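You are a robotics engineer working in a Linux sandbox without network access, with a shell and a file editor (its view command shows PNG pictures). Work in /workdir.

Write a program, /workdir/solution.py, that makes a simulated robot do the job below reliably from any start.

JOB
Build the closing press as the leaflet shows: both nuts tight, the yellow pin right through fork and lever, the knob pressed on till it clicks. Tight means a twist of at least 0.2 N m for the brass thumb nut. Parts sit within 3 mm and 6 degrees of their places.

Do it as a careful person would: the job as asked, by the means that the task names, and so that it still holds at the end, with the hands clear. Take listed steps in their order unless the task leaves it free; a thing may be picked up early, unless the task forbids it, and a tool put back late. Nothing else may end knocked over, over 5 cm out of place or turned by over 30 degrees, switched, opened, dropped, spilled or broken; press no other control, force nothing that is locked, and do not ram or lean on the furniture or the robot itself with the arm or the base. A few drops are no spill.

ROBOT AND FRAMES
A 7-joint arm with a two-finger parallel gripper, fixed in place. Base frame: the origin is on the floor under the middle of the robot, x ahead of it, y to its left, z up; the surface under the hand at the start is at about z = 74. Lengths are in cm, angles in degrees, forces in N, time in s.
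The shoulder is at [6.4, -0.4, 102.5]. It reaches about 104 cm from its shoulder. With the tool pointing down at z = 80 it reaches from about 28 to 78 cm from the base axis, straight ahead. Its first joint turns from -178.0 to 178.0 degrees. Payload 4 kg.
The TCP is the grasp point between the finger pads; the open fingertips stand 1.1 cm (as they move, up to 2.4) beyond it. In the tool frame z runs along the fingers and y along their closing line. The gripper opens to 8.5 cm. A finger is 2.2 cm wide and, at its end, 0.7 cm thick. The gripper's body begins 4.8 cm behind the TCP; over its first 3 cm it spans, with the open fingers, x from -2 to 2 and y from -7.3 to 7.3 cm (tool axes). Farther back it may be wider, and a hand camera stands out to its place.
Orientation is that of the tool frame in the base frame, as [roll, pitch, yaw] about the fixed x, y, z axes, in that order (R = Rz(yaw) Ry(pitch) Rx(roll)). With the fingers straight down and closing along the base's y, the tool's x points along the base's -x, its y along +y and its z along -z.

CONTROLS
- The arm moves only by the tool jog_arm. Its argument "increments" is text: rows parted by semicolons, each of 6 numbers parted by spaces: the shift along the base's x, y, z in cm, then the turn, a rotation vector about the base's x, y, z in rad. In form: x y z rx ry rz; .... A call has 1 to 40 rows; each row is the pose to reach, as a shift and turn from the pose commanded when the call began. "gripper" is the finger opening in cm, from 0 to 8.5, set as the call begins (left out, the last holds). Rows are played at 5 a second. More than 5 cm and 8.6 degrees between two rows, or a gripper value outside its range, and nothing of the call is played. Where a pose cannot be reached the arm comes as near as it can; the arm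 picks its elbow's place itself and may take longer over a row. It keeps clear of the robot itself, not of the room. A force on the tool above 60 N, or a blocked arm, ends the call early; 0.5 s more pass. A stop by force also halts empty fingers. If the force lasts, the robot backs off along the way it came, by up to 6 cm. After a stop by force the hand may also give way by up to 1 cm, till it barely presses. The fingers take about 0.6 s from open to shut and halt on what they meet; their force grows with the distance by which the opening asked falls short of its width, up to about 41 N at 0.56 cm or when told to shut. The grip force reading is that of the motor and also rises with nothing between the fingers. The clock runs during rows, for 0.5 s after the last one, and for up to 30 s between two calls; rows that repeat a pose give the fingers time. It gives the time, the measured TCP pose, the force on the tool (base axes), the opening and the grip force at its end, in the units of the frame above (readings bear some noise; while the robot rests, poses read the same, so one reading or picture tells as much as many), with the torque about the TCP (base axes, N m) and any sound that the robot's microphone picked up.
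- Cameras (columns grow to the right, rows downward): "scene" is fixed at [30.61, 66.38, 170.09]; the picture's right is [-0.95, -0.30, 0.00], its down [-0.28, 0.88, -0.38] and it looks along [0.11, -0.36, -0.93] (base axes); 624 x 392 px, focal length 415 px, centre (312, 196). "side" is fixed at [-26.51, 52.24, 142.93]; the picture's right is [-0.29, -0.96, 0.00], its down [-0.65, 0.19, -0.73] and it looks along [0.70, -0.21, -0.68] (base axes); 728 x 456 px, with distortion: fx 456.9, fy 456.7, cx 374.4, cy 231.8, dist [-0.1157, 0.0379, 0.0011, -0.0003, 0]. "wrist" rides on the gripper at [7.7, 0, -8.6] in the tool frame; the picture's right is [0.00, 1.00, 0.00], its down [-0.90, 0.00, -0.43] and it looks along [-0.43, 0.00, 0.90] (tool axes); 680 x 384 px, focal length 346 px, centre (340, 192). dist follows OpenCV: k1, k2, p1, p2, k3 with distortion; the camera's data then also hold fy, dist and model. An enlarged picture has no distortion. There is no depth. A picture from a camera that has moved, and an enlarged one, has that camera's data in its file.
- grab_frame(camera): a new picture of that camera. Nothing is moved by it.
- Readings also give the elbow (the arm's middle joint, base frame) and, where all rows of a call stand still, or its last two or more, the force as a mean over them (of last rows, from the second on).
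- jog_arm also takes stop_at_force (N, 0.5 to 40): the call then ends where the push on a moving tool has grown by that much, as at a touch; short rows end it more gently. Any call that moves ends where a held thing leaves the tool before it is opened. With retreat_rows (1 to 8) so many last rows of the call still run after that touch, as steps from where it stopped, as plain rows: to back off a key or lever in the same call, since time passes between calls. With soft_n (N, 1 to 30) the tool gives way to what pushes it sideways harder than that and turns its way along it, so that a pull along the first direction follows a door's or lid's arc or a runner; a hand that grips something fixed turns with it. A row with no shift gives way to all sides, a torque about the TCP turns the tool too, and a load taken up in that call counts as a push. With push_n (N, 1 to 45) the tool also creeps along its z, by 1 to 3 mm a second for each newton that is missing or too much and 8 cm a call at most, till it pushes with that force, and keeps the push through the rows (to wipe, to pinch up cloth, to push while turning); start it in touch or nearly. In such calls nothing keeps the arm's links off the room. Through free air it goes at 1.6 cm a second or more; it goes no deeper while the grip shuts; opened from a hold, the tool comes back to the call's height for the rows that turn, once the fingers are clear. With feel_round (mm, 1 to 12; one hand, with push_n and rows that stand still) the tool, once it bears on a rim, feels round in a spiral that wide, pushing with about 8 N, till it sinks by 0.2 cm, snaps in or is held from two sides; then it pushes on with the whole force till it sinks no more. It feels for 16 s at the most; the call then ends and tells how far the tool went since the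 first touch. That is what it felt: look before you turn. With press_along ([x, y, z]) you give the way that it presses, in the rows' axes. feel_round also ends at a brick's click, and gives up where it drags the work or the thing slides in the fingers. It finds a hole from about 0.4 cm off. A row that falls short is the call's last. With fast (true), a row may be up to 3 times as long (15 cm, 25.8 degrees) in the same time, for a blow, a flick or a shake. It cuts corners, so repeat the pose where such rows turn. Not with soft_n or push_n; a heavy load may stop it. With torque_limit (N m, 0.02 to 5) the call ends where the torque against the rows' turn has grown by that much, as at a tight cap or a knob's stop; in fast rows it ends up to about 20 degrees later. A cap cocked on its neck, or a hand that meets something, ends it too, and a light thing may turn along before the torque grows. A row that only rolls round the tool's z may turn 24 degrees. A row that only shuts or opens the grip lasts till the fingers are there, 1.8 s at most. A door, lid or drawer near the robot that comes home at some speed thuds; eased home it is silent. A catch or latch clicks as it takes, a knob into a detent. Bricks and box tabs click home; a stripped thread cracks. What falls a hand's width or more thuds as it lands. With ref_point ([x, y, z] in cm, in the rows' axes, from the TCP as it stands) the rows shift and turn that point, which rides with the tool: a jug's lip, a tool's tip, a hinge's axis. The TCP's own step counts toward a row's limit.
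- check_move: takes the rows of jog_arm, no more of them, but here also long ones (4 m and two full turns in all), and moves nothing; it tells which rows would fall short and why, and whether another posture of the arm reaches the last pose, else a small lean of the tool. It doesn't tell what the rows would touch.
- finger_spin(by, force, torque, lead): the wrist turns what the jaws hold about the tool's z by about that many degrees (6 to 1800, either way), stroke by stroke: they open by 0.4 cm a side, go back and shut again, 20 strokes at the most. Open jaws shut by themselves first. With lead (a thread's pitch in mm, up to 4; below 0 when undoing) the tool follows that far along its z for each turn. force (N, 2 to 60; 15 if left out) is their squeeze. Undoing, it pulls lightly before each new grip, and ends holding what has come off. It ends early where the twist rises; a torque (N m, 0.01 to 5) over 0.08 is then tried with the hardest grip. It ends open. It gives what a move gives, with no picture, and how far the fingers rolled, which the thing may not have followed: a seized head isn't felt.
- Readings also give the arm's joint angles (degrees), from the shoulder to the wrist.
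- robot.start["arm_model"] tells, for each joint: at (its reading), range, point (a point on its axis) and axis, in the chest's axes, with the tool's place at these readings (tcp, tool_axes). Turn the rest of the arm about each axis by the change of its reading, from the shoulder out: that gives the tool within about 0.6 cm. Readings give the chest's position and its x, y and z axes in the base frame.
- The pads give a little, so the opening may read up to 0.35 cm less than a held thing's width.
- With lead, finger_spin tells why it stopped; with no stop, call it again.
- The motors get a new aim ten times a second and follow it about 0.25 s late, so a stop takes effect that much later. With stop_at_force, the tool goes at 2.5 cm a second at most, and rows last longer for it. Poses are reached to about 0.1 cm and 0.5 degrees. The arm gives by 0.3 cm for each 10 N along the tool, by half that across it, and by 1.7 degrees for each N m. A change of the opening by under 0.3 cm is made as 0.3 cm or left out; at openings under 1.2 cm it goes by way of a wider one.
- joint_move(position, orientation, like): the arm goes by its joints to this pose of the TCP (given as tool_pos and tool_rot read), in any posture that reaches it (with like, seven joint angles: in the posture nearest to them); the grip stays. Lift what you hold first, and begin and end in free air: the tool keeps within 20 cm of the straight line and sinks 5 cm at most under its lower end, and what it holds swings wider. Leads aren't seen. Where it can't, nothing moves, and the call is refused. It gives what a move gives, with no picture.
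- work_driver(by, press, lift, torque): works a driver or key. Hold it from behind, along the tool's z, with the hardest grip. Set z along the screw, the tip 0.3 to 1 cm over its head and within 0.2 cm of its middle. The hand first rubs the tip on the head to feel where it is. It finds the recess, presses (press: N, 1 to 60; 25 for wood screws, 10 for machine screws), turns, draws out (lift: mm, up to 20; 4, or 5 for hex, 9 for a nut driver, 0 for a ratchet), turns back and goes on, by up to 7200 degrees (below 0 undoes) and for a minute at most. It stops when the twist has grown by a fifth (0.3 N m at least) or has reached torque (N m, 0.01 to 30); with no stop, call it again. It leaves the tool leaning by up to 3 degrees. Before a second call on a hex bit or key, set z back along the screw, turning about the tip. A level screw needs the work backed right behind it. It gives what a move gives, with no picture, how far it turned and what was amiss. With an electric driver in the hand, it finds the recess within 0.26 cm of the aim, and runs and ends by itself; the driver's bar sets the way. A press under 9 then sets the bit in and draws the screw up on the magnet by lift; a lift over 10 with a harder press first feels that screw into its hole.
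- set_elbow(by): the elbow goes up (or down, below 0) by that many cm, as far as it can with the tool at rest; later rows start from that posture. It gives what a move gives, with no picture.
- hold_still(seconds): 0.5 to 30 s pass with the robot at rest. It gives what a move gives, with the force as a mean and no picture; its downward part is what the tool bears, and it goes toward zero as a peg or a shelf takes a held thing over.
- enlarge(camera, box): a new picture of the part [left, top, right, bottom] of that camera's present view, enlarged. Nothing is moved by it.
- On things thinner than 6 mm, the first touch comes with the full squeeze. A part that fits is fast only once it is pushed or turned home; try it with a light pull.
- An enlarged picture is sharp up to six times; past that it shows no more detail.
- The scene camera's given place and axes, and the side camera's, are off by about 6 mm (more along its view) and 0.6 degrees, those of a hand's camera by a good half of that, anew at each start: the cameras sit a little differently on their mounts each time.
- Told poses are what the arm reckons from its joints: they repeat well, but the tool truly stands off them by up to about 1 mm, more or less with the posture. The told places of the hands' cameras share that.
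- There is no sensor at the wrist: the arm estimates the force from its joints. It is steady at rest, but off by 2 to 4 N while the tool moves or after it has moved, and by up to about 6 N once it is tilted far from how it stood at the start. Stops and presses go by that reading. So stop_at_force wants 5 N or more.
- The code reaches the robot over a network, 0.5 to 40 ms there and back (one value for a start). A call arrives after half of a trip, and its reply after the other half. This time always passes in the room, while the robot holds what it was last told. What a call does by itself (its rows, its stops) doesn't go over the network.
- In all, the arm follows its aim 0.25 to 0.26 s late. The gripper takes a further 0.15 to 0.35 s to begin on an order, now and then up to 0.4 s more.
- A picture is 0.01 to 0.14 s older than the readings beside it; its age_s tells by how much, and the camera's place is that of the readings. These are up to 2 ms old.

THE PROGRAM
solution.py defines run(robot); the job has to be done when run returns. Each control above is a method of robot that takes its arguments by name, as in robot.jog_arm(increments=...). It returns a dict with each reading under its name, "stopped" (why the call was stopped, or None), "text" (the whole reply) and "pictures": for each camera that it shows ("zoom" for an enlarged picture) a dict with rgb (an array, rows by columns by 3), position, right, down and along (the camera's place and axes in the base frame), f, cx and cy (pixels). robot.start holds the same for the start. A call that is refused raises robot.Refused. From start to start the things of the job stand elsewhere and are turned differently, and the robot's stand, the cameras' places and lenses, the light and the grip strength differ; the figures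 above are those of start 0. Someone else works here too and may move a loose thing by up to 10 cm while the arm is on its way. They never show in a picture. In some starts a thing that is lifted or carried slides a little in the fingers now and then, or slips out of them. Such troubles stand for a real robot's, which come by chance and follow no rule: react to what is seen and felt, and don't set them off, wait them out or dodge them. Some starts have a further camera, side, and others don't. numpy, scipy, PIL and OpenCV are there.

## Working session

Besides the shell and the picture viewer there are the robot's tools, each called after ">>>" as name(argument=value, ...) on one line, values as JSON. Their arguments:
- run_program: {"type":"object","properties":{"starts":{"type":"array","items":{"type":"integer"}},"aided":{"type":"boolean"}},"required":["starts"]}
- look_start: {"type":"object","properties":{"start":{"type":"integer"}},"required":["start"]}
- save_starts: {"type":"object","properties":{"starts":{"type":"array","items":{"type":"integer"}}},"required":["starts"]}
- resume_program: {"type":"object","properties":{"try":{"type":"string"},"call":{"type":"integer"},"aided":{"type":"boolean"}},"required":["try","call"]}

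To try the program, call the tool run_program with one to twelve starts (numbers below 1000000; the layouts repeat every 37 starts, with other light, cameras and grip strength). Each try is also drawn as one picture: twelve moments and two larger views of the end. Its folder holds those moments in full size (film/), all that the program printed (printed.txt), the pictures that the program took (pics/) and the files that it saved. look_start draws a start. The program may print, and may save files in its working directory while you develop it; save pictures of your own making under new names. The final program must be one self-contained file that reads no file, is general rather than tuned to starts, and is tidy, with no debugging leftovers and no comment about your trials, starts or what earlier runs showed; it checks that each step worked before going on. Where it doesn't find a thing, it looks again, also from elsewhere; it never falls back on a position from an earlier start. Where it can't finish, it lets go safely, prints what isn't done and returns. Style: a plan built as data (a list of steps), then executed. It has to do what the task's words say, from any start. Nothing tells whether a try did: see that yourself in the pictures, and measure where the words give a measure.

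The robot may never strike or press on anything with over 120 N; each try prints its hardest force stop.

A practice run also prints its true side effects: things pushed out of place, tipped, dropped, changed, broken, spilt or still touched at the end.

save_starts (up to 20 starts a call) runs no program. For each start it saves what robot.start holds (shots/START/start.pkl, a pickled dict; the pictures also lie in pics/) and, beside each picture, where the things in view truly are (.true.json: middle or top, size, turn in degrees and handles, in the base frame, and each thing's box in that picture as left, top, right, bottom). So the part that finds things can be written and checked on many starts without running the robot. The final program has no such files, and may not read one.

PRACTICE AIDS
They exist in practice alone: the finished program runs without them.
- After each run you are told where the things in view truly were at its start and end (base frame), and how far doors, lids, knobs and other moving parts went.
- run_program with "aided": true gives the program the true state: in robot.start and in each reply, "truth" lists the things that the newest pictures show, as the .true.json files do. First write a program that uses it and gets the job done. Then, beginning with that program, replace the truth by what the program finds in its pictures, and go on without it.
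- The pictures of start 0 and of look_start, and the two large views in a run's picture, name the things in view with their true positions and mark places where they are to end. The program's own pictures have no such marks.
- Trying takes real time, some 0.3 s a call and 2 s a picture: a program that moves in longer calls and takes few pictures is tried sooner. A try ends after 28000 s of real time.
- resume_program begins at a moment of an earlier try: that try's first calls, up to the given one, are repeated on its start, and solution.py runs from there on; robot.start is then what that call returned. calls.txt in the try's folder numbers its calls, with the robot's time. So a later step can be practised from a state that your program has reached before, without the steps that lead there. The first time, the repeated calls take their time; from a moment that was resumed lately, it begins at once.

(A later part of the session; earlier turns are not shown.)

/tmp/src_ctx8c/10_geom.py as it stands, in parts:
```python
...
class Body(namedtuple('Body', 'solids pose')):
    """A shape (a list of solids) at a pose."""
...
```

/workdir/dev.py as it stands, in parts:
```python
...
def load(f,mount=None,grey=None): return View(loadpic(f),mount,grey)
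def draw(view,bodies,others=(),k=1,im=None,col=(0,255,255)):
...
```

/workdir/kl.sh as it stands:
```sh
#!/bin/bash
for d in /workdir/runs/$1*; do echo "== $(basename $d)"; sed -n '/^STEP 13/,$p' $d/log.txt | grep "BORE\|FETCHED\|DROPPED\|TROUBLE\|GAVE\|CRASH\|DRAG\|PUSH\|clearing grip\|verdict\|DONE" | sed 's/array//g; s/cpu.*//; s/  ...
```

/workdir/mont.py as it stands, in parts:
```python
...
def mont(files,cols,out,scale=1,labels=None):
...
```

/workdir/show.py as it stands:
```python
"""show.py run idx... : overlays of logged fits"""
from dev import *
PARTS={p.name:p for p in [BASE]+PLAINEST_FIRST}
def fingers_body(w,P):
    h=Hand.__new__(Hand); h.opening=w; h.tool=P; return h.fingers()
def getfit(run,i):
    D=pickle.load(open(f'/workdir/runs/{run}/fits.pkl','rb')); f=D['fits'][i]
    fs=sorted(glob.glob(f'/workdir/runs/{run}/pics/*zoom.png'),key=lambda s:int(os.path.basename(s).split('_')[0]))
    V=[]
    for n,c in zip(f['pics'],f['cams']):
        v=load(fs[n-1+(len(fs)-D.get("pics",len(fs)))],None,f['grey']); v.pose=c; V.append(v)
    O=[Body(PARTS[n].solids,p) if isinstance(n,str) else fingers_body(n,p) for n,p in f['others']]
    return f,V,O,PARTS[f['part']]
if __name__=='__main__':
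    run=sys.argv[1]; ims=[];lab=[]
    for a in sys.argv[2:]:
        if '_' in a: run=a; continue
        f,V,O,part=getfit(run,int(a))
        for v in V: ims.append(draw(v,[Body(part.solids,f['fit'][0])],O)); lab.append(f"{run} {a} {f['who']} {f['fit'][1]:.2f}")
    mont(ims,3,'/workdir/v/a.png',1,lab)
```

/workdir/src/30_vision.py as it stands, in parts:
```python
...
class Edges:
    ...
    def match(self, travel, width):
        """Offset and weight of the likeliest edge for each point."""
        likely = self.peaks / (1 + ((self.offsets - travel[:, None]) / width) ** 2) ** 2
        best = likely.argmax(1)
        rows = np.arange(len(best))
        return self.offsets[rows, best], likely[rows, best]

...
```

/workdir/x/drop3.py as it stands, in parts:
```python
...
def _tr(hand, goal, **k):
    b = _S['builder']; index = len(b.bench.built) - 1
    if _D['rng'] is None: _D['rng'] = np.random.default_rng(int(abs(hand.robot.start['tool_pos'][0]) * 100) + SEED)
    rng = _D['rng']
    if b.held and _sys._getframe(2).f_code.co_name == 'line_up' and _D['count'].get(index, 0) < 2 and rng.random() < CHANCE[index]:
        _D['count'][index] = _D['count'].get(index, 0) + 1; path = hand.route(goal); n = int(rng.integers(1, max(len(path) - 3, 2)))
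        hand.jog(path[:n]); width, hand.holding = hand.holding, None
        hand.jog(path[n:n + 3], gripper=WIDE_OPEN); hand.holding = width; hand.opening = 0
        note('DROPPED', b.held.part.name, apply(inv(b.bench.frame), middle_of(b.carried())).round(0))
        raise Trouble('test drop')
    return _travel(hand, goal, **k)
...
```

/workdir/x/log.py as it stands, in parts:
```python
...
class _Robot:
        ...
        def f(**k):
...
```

>>> run_program(starts=[122,123,124,125,126,127,128,129,130,131,132,133], aided=true)

```text
start 122: the program ran to its end; ended at 724 s after 381 calls; force stops 0; side effects: none; picture: runs/048_start122/film.png
truly, at the start (base frame, cm): brass die middle [58.2, -24.0, 75.1], turned 154.0 degrees; ram bar middle [28.9, 24.4, 74.7], turned 79.0 degrees; black punch middle [57.2, -0.9, 75.9], turned 54.0 degrees; blue bridge middle [33.6, -19.7, 76.5], turned -167.0 degrees; push rod middle [61.8, 5.0, 75.9], turned 174.0 degrees; steel lever middle [31.2, 2.0, 75.4], turned -13.0 degrees; yellow pivot pin middle [50.5, -10.8, 74.6], turned -175.0 degrees; return spring middle [56.2, 10.3, 76.2], turned -36.0 degrees; red spacer middle [59.3, 17.2, 75.0], turned -26.0 degrees; return spring middle [41.8, -9.3, 76.2], turned 96.0 degrees; red spacer middle [44.8, 14.5, 75.0], turned 91.0 degrees; black ball knob middle [29.9, -10.7, 75.3], turned -51.0 degrees; brass thumb nut middle [44.9, 20.4, 74.7], turned 130.0 degrees; brass thumb nut middle [39.1, -3.5, 74.7], turned 23.0 degrees; pin rack middle [54.0, -17.5, 75.1], turned -90.0 degrees; leaflet middle [76.8, 1.1, 87.3], turned -91.0 degrees
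truly, at the end (base frame, cm): brass die middle [51.0, 0.5, 75.9], turned -90.0 degrees; ram bar middle [42.8, 14.5, 74.7], turned -10.0 degrees; black punch middle [57.2, -0.9, 75.9], turned 54.0 degrees; blue bridge middle [33.6, -19.7, 76.5], turned -167.0 degrees; push rod middle [61.8, 5.0, 75.9], turned 174.0 degrees; steel lever middle [31.2, 2.0, 75.4], turned -13.0 degrees; yellow pivot pin middle [50.5, -10.8, 74.6], turned -175.0 degrees; return spring middle [51.0, 6.0, 77.8], turned -123.0 degrees; red spacer middle [59.3, 17.2, 75.0], turned -26.0 degrees; return spring middle [51.0, -5.0, 77.8], turned 131.0 degrees; red spacer middle [43.2, 17.9, 75.0], turned 21.0 degrees; black ball knob middle [29.9, -10.7, 75.3], turned -51.0 degrees; brass thumb nut middle [44.9, 20.5, 74.7], turned 127.0 degrees; brass thumb nut middle [39.1, -3.5, 74.7], turned 23.0 degrees; grey outlet spout middle [49.5, 34.8, 78.3], turned -90.0 degrees; yellow funnel middle [56.3, 36.0, 77.8], turned -90.0 degrees
Stopped: the ram bar does not go into its place. Not done: ram bar onto the posts, punch into the ram bar, left spacer, right spacer, bridge onto the posts, left thumb nut, right thumb nut, push rod into the bridge, lever into the fork, pin through fork and lever, knob onto the lever
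real 646 cpu 104 pics 134

start 123: the program ran to its end; ended at 1444 s after 687 calls; force stops 0; side effects: none; picture: runs/048_start123/film.png
truly, at the start (base frame, cm): brass die middle [39.4, 30.2, 75.1], turned -13.0 degrees; ram bar middle [28.4, 45.0, 74.7], turned -49.0 degrees; black punch middle [23.2, 31.3, 75.9], turned -137.0 degrees; blue bridge middle [49.0, 18.5, 76.5], turned 106.0 degrees; push rod middle [56.2, 47.8, 75.9], turned 119.0 degrees; steel lever middle [18.0, 43.5, 75.4], turned -161.0 degrees; yellow pivot pin middle [60.1, 41.2, 74.6], turned 86.0 degrees; return spring middle [28.6, 54.4, 76.2], turned 29.0 degrees; red spacer middle [33.5, 20.3, 75.0], turned 114.0 degrees; return spring middle [34.8, 49.0, 76.2], turned -157.0 degrees; red spacer middle [34.1, 62.6, 75.0], turned -157.0 degrees; black ball knob middle [27.2, 35.5, 75.3], turned 51.0 degrees; brass thumb nut middle [21.9, 53.9, 74.7], turned -10.0 degrees; brass thumb nut middle [40.8, 55.9, 74.7], turned -79.0 degrees; pin rack middle [61.2, 29.4, 75.1], turned -45.0 degrees
truly, at the end (base frame, cm): brass die middle [46.3, 39.9, 75.9], turned -45.0 degrees; ram bar middle [46.3, 40.0, 80.8], turned -45.0 degrees; black punch middle [46.3, 40.0, 80.6], turned -33.0 degrees; blue bridge middle [47.5, 41.2, 86.1], turned -45.0 degrees; push rod middle [56.2, 47.8, 75.9], turned 119.0 degrees; steel lever middle [17.7, 43.4, 75.4], turned 179.0 degrees; yellow pivot pin middle [56.4, 41.1, 74.6], turned 109.0 degrees; return spring middle [50.2, 36.1, 77.8], turned -161.0 degrees; red spacer middle [42.4, 43.8, 82.5], turned 119.0 degrees; return spring middle [42.4, 43.9, 77.8], turned -33.0 degrees; red spacer middle [50.2,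 36.0, 82.5], turned 118.0 degrees; black ball knob middle [24.9, 31.4, 75.3], turned 10.0 degrees; brass thumb nut middle [8.5, 64.5, 74.7], turned 59.0 degrees; brass thumb nut middle [42.4, 43.9, 85.7], turned -135.0 degrees; red catch cup middle [13.1, 55.5, 76.4], turned -45.0 degrees; grey outlet spout middle [21.0, 63.2, 78.3], turned -45.0 degrees
Stopped: the thumb nut is not to be seen. Not done: right thumb nut, push rod into the bridge, lever into the fork, pin through fork and lever, knob onto the lever
real 1096 cpu 206 pics 244

start 124: the program ran to its end; ended at 1565 s after 650 calls; force stops 0; side effects: none; picture: runs/048_start124/film.png
truly, at the start (base frame, cm): brass die middle [45.8, -15.1, 75.1], turned 72.0 degrees; ram bar middle [40.1, 10.4, 74.7], turned -89.0 degrees; black punch middle [27.1, -5.9, 75.9], turned 144.0 degrees; blue bridge middle [34.1, -25.2, 76.5], turned -117.0 degrees; push rod middle [59.5, 2.6, 75.9], turned 88.0 degrees; steel lever middle [31.0, -0.9, 75.4], turned 1.0 degrees; yellow pivot pin middle [60.6, -9.2, 74.6], turned -142.0 degrees; return spring middle [52.2, 21.1, 76.2], turned -159.0 degrees; red spacer middle [56.5, -14.6, 75.0], turned 143.0 degrees; return spring middle [63.5, 13.1, 76.2], turned 118.0 degrees; red spacer middle [30.5, 12.3, 75.0], turned -12.0 degrees; black ball knob middle [37.9, -12.1, 75.3], turned 59.0 degrees; brass thumb nut middle [55.4, 5.0, 74.7], turned -80.0 degrees; brass thumb nut middle [42.9, 0.4, 74.7], turned -177.0 degrees; pin rack middle [54.0, -22.5, 75.1], turned -90.0 degrees
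truly, at the end (base frame, cm): brass die middle [51.0, -4.5, 75.9], turned 90.0 degrees; ram bar middle [51.0, -4.5, 80.8], turned 90.0 degrees; black punch middle [51.0, -4.5, 80.6], turned 169.0 degrees; blue bridge middle [52.7, -4.6, 86.1], turned -90.0 degrees; push rod middle [51.0, -4.6, 84.4], turned 58.0 degrees; steel lever middle [49.7, -4.6, 87.7], turned -90.0 degrees; yellow pivot pin middle [55.0, -5.3, 87.4], turned -90.0 degrees; return spring middle [50.9, -10.0, 77.8], turned -97.0 degrees; red spacer middle [51.0, 0.9, 82.5], turned -91.0 degrees; return spring middle [51.0, 1.0, 77.8], turned 67.0 degrees; red spacer middle [51.0, -10.1, 82.5], turned -41.0 degrees; black ball knob middle [44.1, -4.7, 88.9], turned 74.0 degrees; brass thumb nut middle [51.0, -10.0, 85.7], turned 149.0 degrees; brass thumb nut middle [51.0, 1.0, 85.7], turned -21.0 degrees; pin rack middle [54.0, -22.5, 75.1], turned -90.0 degrees; leaflet middle [77.1, -4.3, 87.3], turned -91.0 degrees
real 1089 cpu 150 pics 209

start 125: the program ran to its end; ended at 4094 s after 2444 calls; force stops 0; side effects: none; picture: runs/048_start125/film.png
truly, at the start (base frame, cm): brass die middle [58.0, 31.7, 75.1], turned -131.0 degrees; ram bar middle [35.0, 69.7, 74.7], turned 125.0 degrees; black punch middle [55.7, 51.7, 75.9], turned 30.0 degrees; blue bridge middle [42.8, 26.6, 76.5], turned -87.0 degrees; push rod middle [31.0, 46.9, 75.9], turned 159.0 degrees; steel lever middle [27.1, 44.5, 75.4], turned 43.0 degrees; yellow pivot pin middle [52.4, 42.2, 74.6], turned -140.0 degrees; return spring middle [30.5, 51.6, 76.2], turned 93.0 degrees; red spacer middle [19.8, 44.5, 75.0], turned 100.0 degrees; return spring middle [12.9, 48.6, 76.2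], turned 99.0 degrees; red spacer middle [31.8, 58.2, 75.0], turned -55.0 degrees; black ball knob middle [32.9, 32.7, 75.3], turned 72.0 degrees; brass thumb nut middle [23.4, 60.8, 74.7], turned 156.0 degrees; brass thumb nut middle [49.0, 53.9, 74.7], turned -155.0 degrees; pin rack middle [57.6, 40.0, 75.1], turned -45.0 degrees
truly, at the end (base frame, cm): brass die middle [42.7, 50.5, 75.9], turned -45.0 degrees; ram bar middle [52.8, 28.5, 75.5], turned -135.0 degrees; black punch middle [55.7, 51.7, 75.9], turned 30.0 degrees; blue bridge middle [42.8, 26.6, 76.5], turned -87.0 degrees; push rod middle [31.0, 46.9, 75.9], turned 159.0 degrees; steel lever middle [27.1, 44.5, 75.4], turned 43.0 degrees; yellow pivot pin middle [52.4, 42.2, 74.6], turned -140.0 degrees; return spring middle [38.8, 54.5, 77.8], turned 83.0 degrees; red spacer middle [19.8, 44.5, 75.0], turned 100.0 degrees; return spring middle [46.6, 46.7, 77.8], turned 67.0 degrees; red spacer middle [31.8, 58.2, 75.0], turned -55.0 degrees; black ball knob middle [32.9, 32.7, 75.3], turned 72.0 degrees; brass thumb nut middle [23.4, 60.8, 74.7], turned 156.0 degrees; brass thumb nut middle [15.3, 57.1, 74.7], turned -105.0 degrees; pin rack middle [57.6, 40.0, 75.1], turned -45.0 degrees
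Stopped: the ram bar does not go into its place. Not done: ram bar onto the posts, punch into the ram bar, left spacer, right spacer, bridge onto the posts, left thumb nut, right thumb nut, push rod into the bridge, lever into the fork, pin through fork and lever, knob onto the lever
real 2060 cpu 340 pics 975

start 126: the program ran to its end; ended at 2019 s after 979 calls; force stops 0; side effects: none; picture: runs/048_start126/film.png
truly, at the start (base frame, cm): brass die middle [28.9, 34.6, 75.1], turned 119.0 degrees; ram bar middle [19.7, 52.1, 74.7], turned -45.0 degrees; black punch middle [40.3, 51.7, 75.9], turned 10.0 degrees; blue bridge middle [34.7, 21.9, 76.5], turned 158.0 degrees; push rod middle [59.3, 37.6, 75.9], turned 120.0 degrees; steel lever middle [9.3, 46.2, 75.4], turned -73.0 degrees; yellow pivot pin middle [46.8, 48.3, 74.6], turned -18.0 degrees; return spring middle [18.2, 60.5, 76.2], turned -151.0 degrees; red spacer middle [24.0, 39.4, 75.0], turned 142.0 degrees; return spring middle [41.2, 45.7, 76.2], turned -173.0 degrees; red spacer middle [20.4, 25.9, 75.0], turned -97.0 degrees; black ball knob middle [19.0, 42.9, 75.3], turned -128.0 degrees; brass thumb nut middle [27.9, 66.9, 74.7], turned -20.0 degrees; brass thumb nut middle [27.0, 54.5, 74.7], turned 13.0 degrees; red catch cup middle [2.5, 59.0, 76.4], turned -45.0 degrees
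truly, at the end (base frame, cm): brass die middle [35.7, 43.5, 75.9], turned 135.0 degrees; ram bar middle [35.7, 43.5, 80.8], turned -45.0 degrees; black punch middle [35.8, 43.5, 80.6], turned -26.0 degrees; blue bridge middle [34.7, 21.9, 76.5], turned 158.0 degrees; push rod middle [59.3, 37.6, 75.9], turned 120.0 degrees; steel lever middle [9.3, 46.2, 75.4], turned -73.0 degrees; yellow pivot pin middle [46.4, 47.4, 74.6], turned -28.0 degrees; return spring middle [31.8, 47.4, 77.8], turned 123.0 degrees; red spacer middle [-8.6, 18.9, 5.8], turned -134.0 degrees; return spring middle [39.6, 39.6, 77.8], turned -167.0 degrees; red spacer middle [31.8, 47.4, 82.5], turned -87.0 degrees; black ball knob middle [18.4, 43.3, 75.3], turned -127.0 degrees; brass thumb nut middle [27.9, 66.9, 74.7], turned -20.0 degrees; brass thumb nut middle [27.0, 54.5, 74.7], turned 13.0 degrees; red catch cup middle [2.5, 59.0, 76.4], turned -45.0 degrees; grey outlet spout middle [10.4, 66.7, 78.3], turned -45.0 degrees
Stopped: the spacer is not to be seen. Not done: right spacer, bridge onto the posts, left thumb nut, right thumb nut, push rod into the bridge, lever into the fork, pin through fork and lever, knob onto the lever
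real 1691 cpu 539 pics 382

start 127: the program ran to its end; ended at 2833 s after 1333 calls; force stops 0; side effects: none; picture: runs/048_start127/film.png
truly, at the start (base frame, cm): brass die middle [43.8, 33.3, 75.1], turned -53.0 degrees; ram bar middle [59.7, 23.8, 74.7], turned -114.0 degrees; black punch middle [63.1, -1.8, 75.9], turned -58.0 degrees; blue bridge middle [51.0, -7.0, 76.5], turned 60.0 degrees; push rod middle [79.0, 21.2, 75.9], turned 18.0 degrees; steel lever middle [49.8, 21.7, 75.4], turned 162.0 degrees; yellow pivot pin middle [72.8, 2.4, 74.6], turned 117.0 degrees; return spring middle [77.3, 40.1, 76.2], turned 169.0 degrees; red spacer middle [69.4, 22.4, 75.0], turned 125.0 degrees; return spring middle [80.5, 28.2, 76.2], turned -170.0 degrees; red spacer middle [49.6, 34.3, 75.0], turned -170.0 degrees; black ball knob middle [56.3, 12.6, 75.3], turned -58.0 degrees; brass thumb nut middle [68.2, 36.2, 74.7], turned -16.0 degrees; brass thumb nut middle [76.5, 11.8, 74.7], turned -39.0 degrees; red catch cup middle [53.5, 45.0, 76.4], turned -90.0 degrees; grey outlet spout middle [64.5, 44.8, 78.3], turned -90.0 degrees
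truly, at the end (base frame, cm): brass die middle [66.0, 10.5, 75.9], turned 90.0 degrees; ram bar middle [66.0, 10.5, 80.8], turned -90.0 degrees; black punch middle [66.0, 10.5, 80.6], turned -88.0 degrees; blue bridge middle [67.7, 10.5, 86.1], turned -90.0 degrees; push rod middle [66.0, 10.4, 84.4], turned -107.0 degrees; steel lever middle [64.7, 10.5, 87.7], turned -90.0 degrees; yellow pivot pin middle [15.5, -7.8, 5.2], turned 49.0 degrees; return spring middle [66.0, 16.0, 77.8], turned 97.0 degrees; red spacer middle [66.0, 16.0, 82.5], turned -131.0 degrees; return spring middle [66.0, 5.0, 77.8], turned 170.0 degrees; red spacer middle [66.0, 5.0, 82.5], turned -155.0 degrees; black ball knob middle [56.8, 15.3, 75.3], turned -56.0 degrees; brass thumb nut middle [66.0, 16.0, 85.7], turned -78.0 degrees; brass thumb nut middle [66.0, 5.0, 85.7], turned -6.0 degrees; red catch cup middle [52.8, 47.7, 76.4], turned -90.0 degrees; grey outlet spout middle [64.5, 44.8, 78.3], turned -90.0 degrees
Stopped: the pin is not to be seen. Not done: pin through fork and lever, knob onto the lever
real 1746 cpu 417 pics 468

start 128: the program ran to its end; ended at 1798 s after 754 calls; force stops 0; side effects: none; picture: runs/048_start128/film.png
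truly, at the start (base frame, cm): brass die middle [49.0, 44.6, 75.1], turned 70.0 degrees; ram bar middle [31.4, 37.9, 74.7], turned 135.0 degrees; black punch middle [52.1, 24.0, 75.9], turned -154.0 degrees; blue bridge middle [34.3, 20.8, 76.5], turned 47.0 degrees; push rod middle [46.1, 18.1, 75.9], turned 112.0 degrees; steel lever middle [14.2, 38.0, 75.4], turned 55.0 degrees; yellow pivot pin middle [40.2, 35.5, 75.5], turned -27.0 degrees; return spring middle [29.6, 63.8, 76.2], turned -128.0 degrees; red spacer middle [35.2, 58.2, 75.0], turned -43.0 degrees; return spring middle [43.4, 46.4, 76.2], turned -24.0 degrees; red spacer middle [22.3, 60.9, 75.0], turned -53.0 degrees; black ball knob middle [24.4, 36.3, 75.3], turned 149.0 degrees; brass thumb nut middle [22.1, 50.1, 74.7], turned -94.0 degrees; brass thumb nut middle [30.7, 54.4, 74.7], turned -44.0 degrees; pin rack middle [50.5, 32.9, 75.1], turned -45.0 degrees
truly, at the end (base frame, cm): brass die middle [35.7, 43.5, 75.9], turned 135.0 degrees; ram bar middle [35.7, 43.5, 80.8], turned 135.0 degrees; black punch middle [35.7, 43.5, 80.6], turned -141.0 degrees; blue bridge middle [36.9, 44.7, 86.1], turned -45.0 degrees; push rod middle [35.7, 43.5, 84.4], turned 126.0 degrees; steel lever middle [34.8, 42.6, 87.7], turned -45.0 degrees; yellow pivot pin middle [39.0, 45.8, 87.4], turned -45.0 degrees; return spring middle [31.8, 47.4, 77.8], turned -122.0 degrees; red spacer middle [39.5, 39.6, 82.5], turned -60.0 degrees; return spring middle [39.6, 39.6, 77.8], turned 21.0 degrees; red spacer middle [31.8, 47.4, 82.5], turned -71.0 degrees; black ball knob middle [30.9, 38.7, 88.9], turned -173.0 degrees; brass thumb nut middle [31.8, 47.4, 85.7], turned -180.0 degrees; brass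 thumb nut middle [39.6, 39.6, 85.7], turned -159.0 degrees; pin rack middle [50.5, 32.9, 75.1], turned -45.0 degrees; leaflet middle [54.3, 62.1, 87.3], turned -46.0 degrees
real 1202 cpu 180 pics 242

start 129: the program ran to its end; ended at 888 s after 472 calls; force stops 0; side effects: none; picture: runs/048_start129/film.png
truly, at the start (base frame, cm): brass die middle [32.2, 61.1, 75.1], turned 112.0 degrees; ram bar middle [6.9, 55.2, 74.7], turned -40.0 degrees; black punch middle [40.2, 42.4, 75.9], turned 131.0 degrees; blue bridge middle [27.6, 23.0, 76.5], turned 99.0 degrees; push rod middle [35.8, 36.1, 75.9], turned 144.0 degrees; steel lever middle [5.4, 48.8, 75.4], turned -143.0 degrees; yellow pivot pin middle [51.9, 41.9, 74.9], turned 9.0 degrees; return spring middle [5.9, 40.5, 76.2], turned 130.0 degrees; red spacer middle [29.7, 81.0, 75.0], turned 17.0 degrees; return spring middle [25.2, 44.9, 76.2], turned -24.0 degrees; red spacer middle [0.0, 47.3, 75.0], turned -69.0 degrees; black ball knob middle [13.2, 35.6, 75.3], turned 168.0 degrees; brass thumb nut middle [12.0, 63.4, 74.7], turned -46.0 degrees; brass thumb nut middle [19.4, 48.7, 74.7], turned -15.0 degrees; grey outlet spout middle [3.3, 73.8, 78.3], turned -45.0 degrees; red catch cup middle [-4.6, 66.1, 76.4], turned -45.0 degrees
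truly, at the end (base frame, cm): brass die middle [28.6, 50.6, 75.9], turned 136.0 degrees; ram bar middle [28.6, 50.6, 80.8], turned -45.0 degrees; black punch middle [28.6, 50.6, 80.6], turned 117.0 degrees; blue bridge middle [36.5, 43.9, 77.7], turned -2.0 degrees; push rod middle [35.8, 36.1, 75.9], turned 144.0 degrees; steel lever middle [5.4, 48.8, 75.4], turned -143.0 degrees; yellow pivot pin middle [51.9, 41.9, 74.9], turned 9.0 degrees; return spring middle [24.8, 54.4, 77.8], turned 4.0 degrees; red spacer middle [24.7, 54.4, 82.5], turned 106.0 degrees; return spring middle [32.5, 46.7, 77.8], turned -11.0 degrees; red spacer middle [32.5, 46.7, 82.5], turned -99.0 degrees; black ball knob middle [13.2, 35.6, 75.3], turned 168.0 degrees; brass thumb nut middle [12.0, 63.4, 74.7], turned -46.0 degrees; brass thumb nut middle [19.4, 48.7, 74.7], turned -15.0 degrees; pin rack middle [47.2, 37.2, 75.1], turned -29.0 degrees; leaflet middle [52.4, 66.1, 87.3], turned -47.0 degrees
Stopped: the bridge does not go into its place. Not done: bridge onto the posts, left thumb nut, right thumb nut, push rod into the bridge, lever into the fork, pin through fork and lever, knob onto the lever
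real 743 cpu 111 pics 168

start 130: the program ran to its end; ended at 2016 s after 879 calls; force stops 0; side effects: none; picture: runs/048_start130/film.png
truly, at the start (base frame, cm): brass die middle [22.5, 22.9, 75.1], turned -42.0 degrees; ram bar middle [18.1, 47.4, 74.7], turned -46.0 degrees; black punch middle [40.4, 47.3, 75.9], turned -87.0 degrees; blue bridge middle [38.7, 16.3, 76.5], turned -126.0 degrees; push rod middle [46.3, 47.1, 75.9], turned -29.0 degrees; steel lever middle [13.0, 40.2, 75.4], turned 93.0 degrees; yellow pivot pin middle [56.7, 21.7, 74.6], turned 98.0 degrees; return spring middle [45.0, 42.2, 76.2], turned 15.0 degrees; red spacer middle [38.4, 29.9, 75.0], turned -72.0 degrees; return spring middle [32.3, 31.9, 76.2], turned -125.0 degrees; red spacer middle [30.2, 53.2, 75.0], turned -8.0 degrees; black ball knob middle [24.2, 38.8, 75.3], turned 56.0 degrees; brass thumb nut middle [25.5, 55.8, 74.7], turned 43.0 degrees; brass thumb nut middle [35.1, 56.2, 74.7], turned -34.0 degrees; pin rack middle [54.1, 29.4, 75.1], turned -45.0 degrees
truly, at the end (base frame, cm): brass die middle [39.2, 40.0, 75.9], turned -45.0 degrees; ram bar middle [39.2, 40.0, 80.8], turned -45.0 degrees; black punch middle [39.3, 40.0, 80.6], turned -120.0 degrees; blue bridge middle [40.5, 41.2, 86.1], turned -45.0 degrees; push rod middle [39.2, 40.0, 84.4], turned 61.0 degrees; steel lever middle [38.3, 39.1, 87.7], turned -45.0 degrees; yellow pivot pin middle [42.6, 42.2, 87.4], turned -45.0 degrees; return spring middle [43.1, 36.1, 77.8], turned -46.0 degrees; red spacer middle [35.4, 43.8, 82.5], turned -42.0 degrees; return spring middle [35.3, 43.9, 77.8], turned -101.0 degrees; red spacer middle [43.1, 36.0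, 82.5], turned -24.0 degrees; black ball knob middle [34.3, 35.2, 89.0], turned 41.0 degrees; brass thumb nut middle [35.3, 43.9, 85.7], turned -34.0 degrees; brass thumb nut middle [43.1, 36.1, 85.7], turned -102.0 degrees; pin rack middle [54.1, 29.4, 75.1], turned -45.0 degrees; leaflet middle [58.9, 59.6, 87.3], turned -46.0 degrees
real 1378 cpu 255 pics 296

start 131: the program ran to its end; ended at 2368 s after 1016 calls; force stops 0; side effects: none; picture: runs/048_start131/film.png
truly, at the start (base frame, cm): brass die middle [36.1, 36.9, 75.1], turned 167.0 degrees; ram bar middle [24.0, 53.7, 74.7], turned -45.0 degrees; black punch middle [31.6, 43.3, 75.9], turned -174.0 degrees; blue bridge middle [44.7, 28.5, 76.5], turned -169.0 degrees; push rod middle [28.4, 31.6, 75.9], turned -175.0 degrees; steel lever middle [17.2, 52.5, 75.4], turned 38.0 degrees; yellow pivot pin middle [56.3, 55.2, 74.6], turned -54.0 degrees; return spring middle [39.3, 64.2, 76.2], turned -24.0 degrees; red spacer middle [12.7, 46.7, 75.0], turned 159.0 degrees; return spring middle [37.7, 47.7, 76.2], turned 23.0 degrees; red spacer middle [37.6, 82.8, 75.0], turned -139.0 degrees; black ball knob middle [23.7, 40.1, 75.3], turned -108.0 degrees; brass thumb nut middle [30.0, 69.6, 74.7], turned -24.0 degrees; brass thumb nut middle [30.0, 58.9, 74.7], turned 5.0 degrees
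truly, at the end (base frame, cm): brass die middle [42.7, 50.6, 75.9], turned 135.0 degrees; ram bar middle [42.7, 50.6, 80.8], turned -45.0 degrees; black punch middle [42.8, 50.6, 80.6], turned -117.0 degrees; blue bridge middle [44.0, 51.8, 86.1], turned -45.0 degrees; push rod middle [42.7, 50.6, 84.4], turned 170.0 degrees; steel lever middle [41.8, 49.7, 87.7], turned -45.0 degrees; yellow pivot pin middle [46.1, 52.8, 87.4], turned -45.0 degrees; return spring middle [38.9, 54.5, 77.8], turned -17.0 degrees; red spacer middle [38.8, 54.5, 82.5], turned 180.0 degrees; return spring middle [46.6, 46.7, 77.8], turned -33.0 degrees; red spacer middle [46.6, 46.7, 82.5], turned -154.0 degrees; black ball knob middle [37.9, 45.8, 89.0], turned -125.0 degrees; brass thumb nut middle [38.9, 54.5, 85.7], turned -75.0 degrees; brass thumb nut middle [46.7, 46.7, 85.7], turned -83.0 degrees; pin rack middle [57.6, 40.0, 75.1], turned -45.0 degrees
real 1698 cpu 436 pics 360

start 132: the program ran to its end; ended at 655 s after 333 calls; force stops 0; side effects: press die was dropped, not set down; press ram was dropped, not set down; picture: runs/048_start132/film.png
truly, at the start (base frame, cm): brass die middle [32.1, 64.4, 75.1], turned 141.0 degrees; ram bar middle [-1.0, 51.5, 74.7], turned -52.0 degrees; black punch middle [46.0, 31.8, 75.9], turned -177.0 degrees; blue bridge middle [33.0, 29.5, 76.5], turned 151.0 degrees; push rod middle [39.2, 51.1, 75.9], turned -157.0 degrees; steel lever middle [14.4, 43.6, 75.4], turned 55.0 degrees; yellow pivot pin middle [52.5, 39.8, 74.6], turned 5.0 degrees; return spring middle [28.4, 41.4, 76.2], turned 127.0 degrees; red spacer middle [15.1, 34.9, 75.0], turned -138.0 degrees; return spring middle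 [15.1, 58.3, 76.2], turned 124.0 degrees; red spacer middle [31.9, 57.6, 75.0], turned 37.0 degrees; black ball knob middle [19.7, 26.6, 75.3], turned 148.0 degrees; brass thumb nut middle [18.7, 52.3, 74.7], turned -58.0 degrees; brass thumb nut middle [12.1, 61.9, 74.7], turned -40.0 degrees; pin rack middle [43.5, 40.0, 75.1], turned -45.0 degrees
truly, at the end (base frame, cm): brass die middle [28.6, 50.6, 75.9], turned 135.0 degrees; ram bar middle [14.1, 45.6, 74.7], turned -51.0 degrees; black punch middle [46.0, 31.8, 75.9], turned -177.0 degrees; blue bridge middle [33.0, 29.5, 76.5], turned 151.0 degrees; push rod middle [39.2, 51.1, 75.9], turned -157.0 degrees; steel lever middle [11.8, 41.1, 74.7], turned 129.0 degrees; yellow pivot pin middle [52.5, 39.8, 74.6], turned 5.0 degrees; return spring middle [24.7, 54.4, 77.8], turned 95.0 degrees; red spacer middle [15.2, 34.5, 75.0], turned -140.0 degrees; return spring middle [32.5, 46.7, 77.8], turned 112.0 degrees; red spacer middle [31.9, 57.7, 75.0], turned 36.0 degrees; black ball knob middle [19.7, 26.6, 75.3], turned 148.0 degrees; brass thumb nut middle [18.6, 52.4, 74.7], turned -58.0 degrees; brass thumb nut middle [12.1, 61.9, 74.7], turned -40.0 degrees; red catch cup middle [-4.6, 66.1, 76.4], turned -45.0 degrees; grey outlet spout middle [3.3, 73.8, 78.3], turned -45.0 degrees
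Stopped: the ram bar does not go into its place. Not done: ram bar onto the posts, punch into the ram bar, left spacer, right spacer, bridge onto the posts, left thumb nut, right thumb nut, push rod into the bridge, lever into the fork, pin through fork and lever, knob onto the lever
real 679 cpu 122 pics 119

start 133: the program ran to its end; ended at 1494 s after 628 calls; force stops 0; side effects: none; picture: runs/048_start133/film.png
truly, at the start (base frame, cm): brass die middle [38.4, 25.4, 75.1], turned -132.0 degrees; ram bar middle [30.1, 47.6, 74.7], turned -47.0 degrees; black punch middle [55.8, 49.9, 75.9], turned 39.0 degrees; blue bridge middle [47.5, 32.3, 76.5], turned 158.0 degrees; push rod middle [48.2, 60.3, 75.9], turned 108.0 degrees; steel lever middle [24.4, 39.5, 75.4], turned -39.0 degrees; yellow pivot pin middle [74.2, 36.3, 74.6], turned 27.0 degrees; return spring middle [49.2, 51.9, 76.2], turned -180.0 degrees; red spacer middle [60.1, 42.1, 75.0], turned 39.0 degrees; return spring middle [40.1, 42.4, 76.2], turned -124.0 degrees; red spacer middle [25.1, 57.4, 75.0], turned 27.0 degrees; black ball knob middle [32.6, 30.1, 75.3], turned 60.0 degrees; brass thumb nut middle [36.8, 50.6, 74.7], turned 166.0 degrees; brass thumb nut middle [33.3, 63.2, 74.7], turned -18.0 degrees
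truly, at the end (base frame, cm): brass die middle [49.9, 43.5, 75.9], turned 135.0 degrees; ram bar middle [49.8, 43.5, 80.8], turned 135.0 degrees; black punch middle [49.8, 43.6, 80.6], turned 36.0 degrees; blue bridge middle [51.0, 44.8, 86.1], turned -46.0 degrees; push rod middle [49.8, 43.5, 84.4], turned 78.0 degrees; steel lever middle [48.9, 42.6, 87.7], turned -45.0 degrees; yellow pivot pin middle [53.2, 45.8, 87.4], turned -45.0 degrees; return spring middle [53.7, 39.6, 77.8], turned 136.0 degrees; red spacer middle [46.0, 47.4, 82.5], turned 39.0 degrees; return spring middle [45.9, 47.4, 77.8], turned -154.0 degrees; red spacer middle [53.7, 39.6, 82.5], turned -48.0 degrees; black ball knob middle [45.0, 38.6, 88.9], turned 60.0 degrees; brass thumb nut middle [53.7, 39.6, 85.7], turned 107.0 degrees; brass thumb nut middle [45.9, 47.4, 85.7], turned 37.0 degrees; pin rack middle [64.7, 32.9, 75.1], turned -45.0 degrees
real 935 cpu 117 pics 197
```

```bash
cd /workdir; cat > dl.sh <<'E'
#!/bin/bash
# dl.sh PREFIX: drops and what followed
for d in runs/$1*; do echo "== $(basename $d)"; grep "^DONE\|^DROPPED\|^FOUND\|TROUBLE\|GAVE\|^DRAG\|^STAGE" $d/log.txt | python3 -c "
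import sys,re,itertools
out=[];cur=[]
for l in sys.stdin:
    l=l.strip()
    if l.startswith('DONE'):
        if any(c.startswith('DROP') or 'slipped' in c for c in cur): out.append(cur+['ok'])
        cur=[]; continue
    if 'test drop' in l: continue
    m=re.match(r'FOUND .*?(\[.*?\]) (\d+) (?:truth-fit (\[.*?\]) tilt (\S+))?',l)
    if m:
        if cur: cur.append('@'+re.sub(r'[. ]+',' ',m[1])+m[2]+'/'+str(m[4]))
        continue
    l=re.sub(r'^DROPPED (.*?) \[.*',r'DROP \1',l); l=re.sub(r'^(STAGE|DRAG) .*(None)$',r'\1-none',l); l=re.sub(r'^(STAGE|DRAG) .*',r'\1',l); l=l.replace('TROUBLE the ','')
    cur.append(l[:45])
if cur: out.append(cur)
for c in out: print('  ',' '.join(k+(f'x{len(g)}' if len(g)>1 else '') for k,g in ((k,list(g)) for k,g in itertools.groupby(c)))[:${2:-330}])
"; done
E
chmod +x dl.sh; ./dl.sh 048; grep -c DROPPED runs/048*/log.txt | cut -d: -f2 | paste -sd+ | bc
```

```text
== 048_start122
   die is no longer where it was @[26 1 1 ]0/0 DROP die @[23 3 1 ]0/0 DRAG @[24 3 1 ]0/0 ok
   DROP spring @[-8 6 1 ]90/90 DRAG @[-9 7 1 ]90/90 ok
   DROP spring @[ 24 -10 2 ]0/0 ok
   DROP ram bar @[-14 -8 1 ]0/0 DRAG-none fingers have no room at the ram bar @[-14 -8 1 ]0/0 DRAG-none fingers have no room at the ram bar @[-14 -8 1 ]0/0 fingers met something on the way to the ram b @[-14 -8 1 ]0/0 fingers met something on the way to the ram b @[-14 -8 1 ]0/0 fingers met something on the way to the ram b @[-14 -
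== 048_start123
   DROP spring @[12 10 1 ]90/90 STAGE @[ -0 -14 2 ]0/180 ok
   DROP ram bar @[-11 -18 1 ]0/180 STAGE @[-16 -8 1 ]0/180 ok
   DROP spacer @[ 5 -23 1 ]0/0 ok
   DROP spacer @[-18 9 1 ]0/0 ok
   DROP thumb nut GAVE UP the thumb nut is not to be seen
== 048_start124
   DROP punch ok
   spacer is no longer where it was @[15 12 1 ]0/0 DROP spacer @[4 7 1 ]0/0 ok
   part slipped out of the fingers @[ 24 -11 2 ]0/0 ok
   DROP thumb nut @[-5 -8 1 ]0/0 ok
   DROP thumb nut @[30 15 1 ]0/0 ok
== 048_start125
   DROP ram bar @[ 2 10 2 ]90/90 STAGE @[ 5 -11 2 ]90/90 STAGE @[23 -8 1 ]90/90 STAGE @[ 5 -11 2 ]90/90 STAGE @[23 -8 2 ]90/90 STAGE ram bar cannot be gripped for its seat @[ 4 -11 2 ]90/90 STAGE @[23 -9 1 ]90/90 STAGE @[ 4 -11 2 ]90/90 STAGE @[23 -8 2 ]90/90 STAGE @[ 5 -11 2 ]90/90 STAGE ram bar cannot be gripped for its seat @[23
== 048_start126
   part slipped out of the fingers @[ 1 -10 1 ]0/0 part slipped out of the fingers @[ 0 -9 1 ]0/0 DROP die @[ -8 -12 1 ]180/180 STAGE @[-30 -20 1 ]90/90 STAGE @[-24 -12 1 ]0/0 ok
   DROP punch @[ 2 11 1 ]80/80 STAGE part slipped out of the fingers @[1 9 2 ]180/180 STAGE @[-20 -3 1 ]80/80 STAGE @[-25 -10 2 ]0/0 DROP punch @[-9 -1 1 ]93/99 DRAG @[-9 -2 2 ]80/97 STAGE fingers missed the punch @[-9 -2 1 ]95/97 DRAG @[-11 -3 1 ]80/80 STAGE @[ -2 -14 1 ]80/80 STAGE @[-21 -4 2 ]0/0 part slipped out of the fingers 
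   DROP spacer @[ 2 -23 1 ]0/0 ok
   GAVE UP the spacer is not to be seen
== 048_start127
   DROP spring @[-8 10 1 ]90/90 STAGE @[-30 -20 1 ]90/90 ok
   DROP ram bar @[-13 -6 1 ]0/0 ok
   DROP spacer @[-12 3 1 ]0/0 DROP spacer @[-12 1 1 ]90/90 STAGE @[-20 -6 1 ]90/90 ok
   DROP spacer @[-18 -7 1 ]0/180 DROP spacer @[-18 -7 1 ]0/180 ok
   DROP thumb nut @[ 1 -1 12 ]180/180 DRAG @[ 1 -9 1 ]180/180 STAGE @[ 19 -16 1 ]90/90 ok
   STAGE @[ 18 -17 2 ]0/0 DROP push rod @[ 1 -1 13 ]0/0 ok
   DROP lever @[ 3 -10 1 ]90/90 STAGE @[-18 -13 1 ]90/90 @[-18 -13 1 ]1/0 DROP lever @[ -1 -12 1 ]90/90 STAGE @[-18 -13 1 ]90/90 @[-20 -13 1 ]90/90 fingers met something on the way to the lever @[-20 -13 1 ]90/90 STAGE @[ 14 -14 1 ]90/90 @[ 14 -14 1 ]0/0 STAGE @[-23 -10 1 ]0/0 ok
   STAGE @[-13 -17 1 ]83/13 DROP pin GAVE UP the pin is not to be seen
== 048_start128
   DRAG @[ 6 -8 1 ]0/0 @[ 9 -2 1 ]97/28 DRAG @[10 -3 1 ]83/13 @[ 9 10 1 ]0/0 DROP die @[ 9 11 1 ]0/0 ok
   DROP spring @[-13 6 2 ]0/0 ok
   DROP ram bar @[ 6 -8 1 ]0/0 DRAG @[ 6 -9 1 ]0/0 ok
   DROP spacer @[-22 3 1 ]0/0 ok
   DROP knob @[ -2 -10 1 ]0/0 ok
== 048_start129
   DROP ram bar @[-13 -8 1 ]90/90 STAGE @[ 5 -14 1 ]0/0 DROP ram bar @[ 7 -19 1 ]0/0 ok
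   DROP bridge @[10 1 4 ]9/9 fingers met something on the way to the bridg @[10 1 4 ]9/9 fingers met something on the way to the bridg @[10 1 4 ]9/9 fingers met something on the way to the bridg @[10 1 4 ]9/9 fingers met something on the way to the bridg @[10 1 4 ]9/9 fingers met something on the way to the bridg @[10 1 4 ]9/9 fing
== 048_start130
   DROP thumb nut @[-19 1 1 ]180/180 STAGE @[-23 -10 1 ]90/90 STAGE @[-18 -2 1 ]45/46 DROP thumb nut @[-28 3 1 ]90/90 DRAG @[-27 3 1 ]45/46 STAGE @[-23 -10 1 ]45/46 ok
   DROP thumb nut @[-14 9 1 ]0/0 ok
   DROP pin @[26 -1 1 ]83/8 DROP pin @[11 4 1 ]83/165 STAGE @[-23 -16 1 ]83/167 ok
== 048_start131
   DROP die @[ 7 -7 2 ]90/145 STAGE die is no longer where it was @[ 6 -6 2 ]146/145 STAGE @[ 5 -15 1 ]90/90 part slipped out of the fingers @[14 -7 1 ]180/180 STAGE @[ 5 -12 1 ]90/90 ok
   DROP punch @[-13 -6 1 ]80/80 STAGE @[ 2 -14 2 ]0/0 ok
   spacer is no longer where it was @[-12 -25 1 ]0/0 part slipped out of the fingers @[-14 -19 1 ]0/0 ok
== 048_start132
   DROP die @[ 1 -0 3 ]0/0 DROP die @[-0 1 3 ]162/18 DRAG @[3 7 1 ]0/0 DRAG @[ 3 13 1 ]0/0 ok
   DROP spring @[ 6 -7 2 ]0/0 ok
   DROP ram bar @[-15 -9 1 ]0/0 DROP ram bar @[ -7 -14 1 ]7/180 DRAG-none fingers have no room at the ram bar @[ -7 -14 1 ]7/180 DRAG-none fingers have no room at the ram bar @[ -7 -14 1 ]7/180 DRAG-none fingers have no room at the ram bar @[ -7 -14 1 ]7/180 DRAG-none fingers have no room at the ram bar @[ -7 -14 1 ]7/180 DRAG-none
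== 048_start133
   DROP pin @[25 20 0 ]83/167 DROP pin @[15 10 1 ]83/125 DRAG @[14 9 0 ]83/13 STAGE @[-16 -17 1 ]83/34 okbash: bc: command not found
```

```bash
cd /workdir && cat > lastfit.py <<'E'
"""lastfit.py RUN.. : pictures of the last exam (and hover) of each run"""
from show import *
ims=[];lab=[]
for run in sys.argv[1:]:
    F=pickle.load(open(f'runs/{run}/fits.pkl','rb'))['fits']
    for who in ('measure','hover'):
        i=max(k for k,f in enumerate(F) if f['who']==who); f,V,O,part=getfit(run,i)
        for v in V[:2]: ims.append(draw(v,[Body(part.solids,f['fit'][0])],O)); lab.append(f"{run} {i} {f['who']} {f['fit'][1]:.2f}")
mont(ims,3,'/workdir/v/a.png',1,lab)
E
python3 lastfit.py 048_start122 048_start129 048_start132 048_start125
```

```text
(no output)
```

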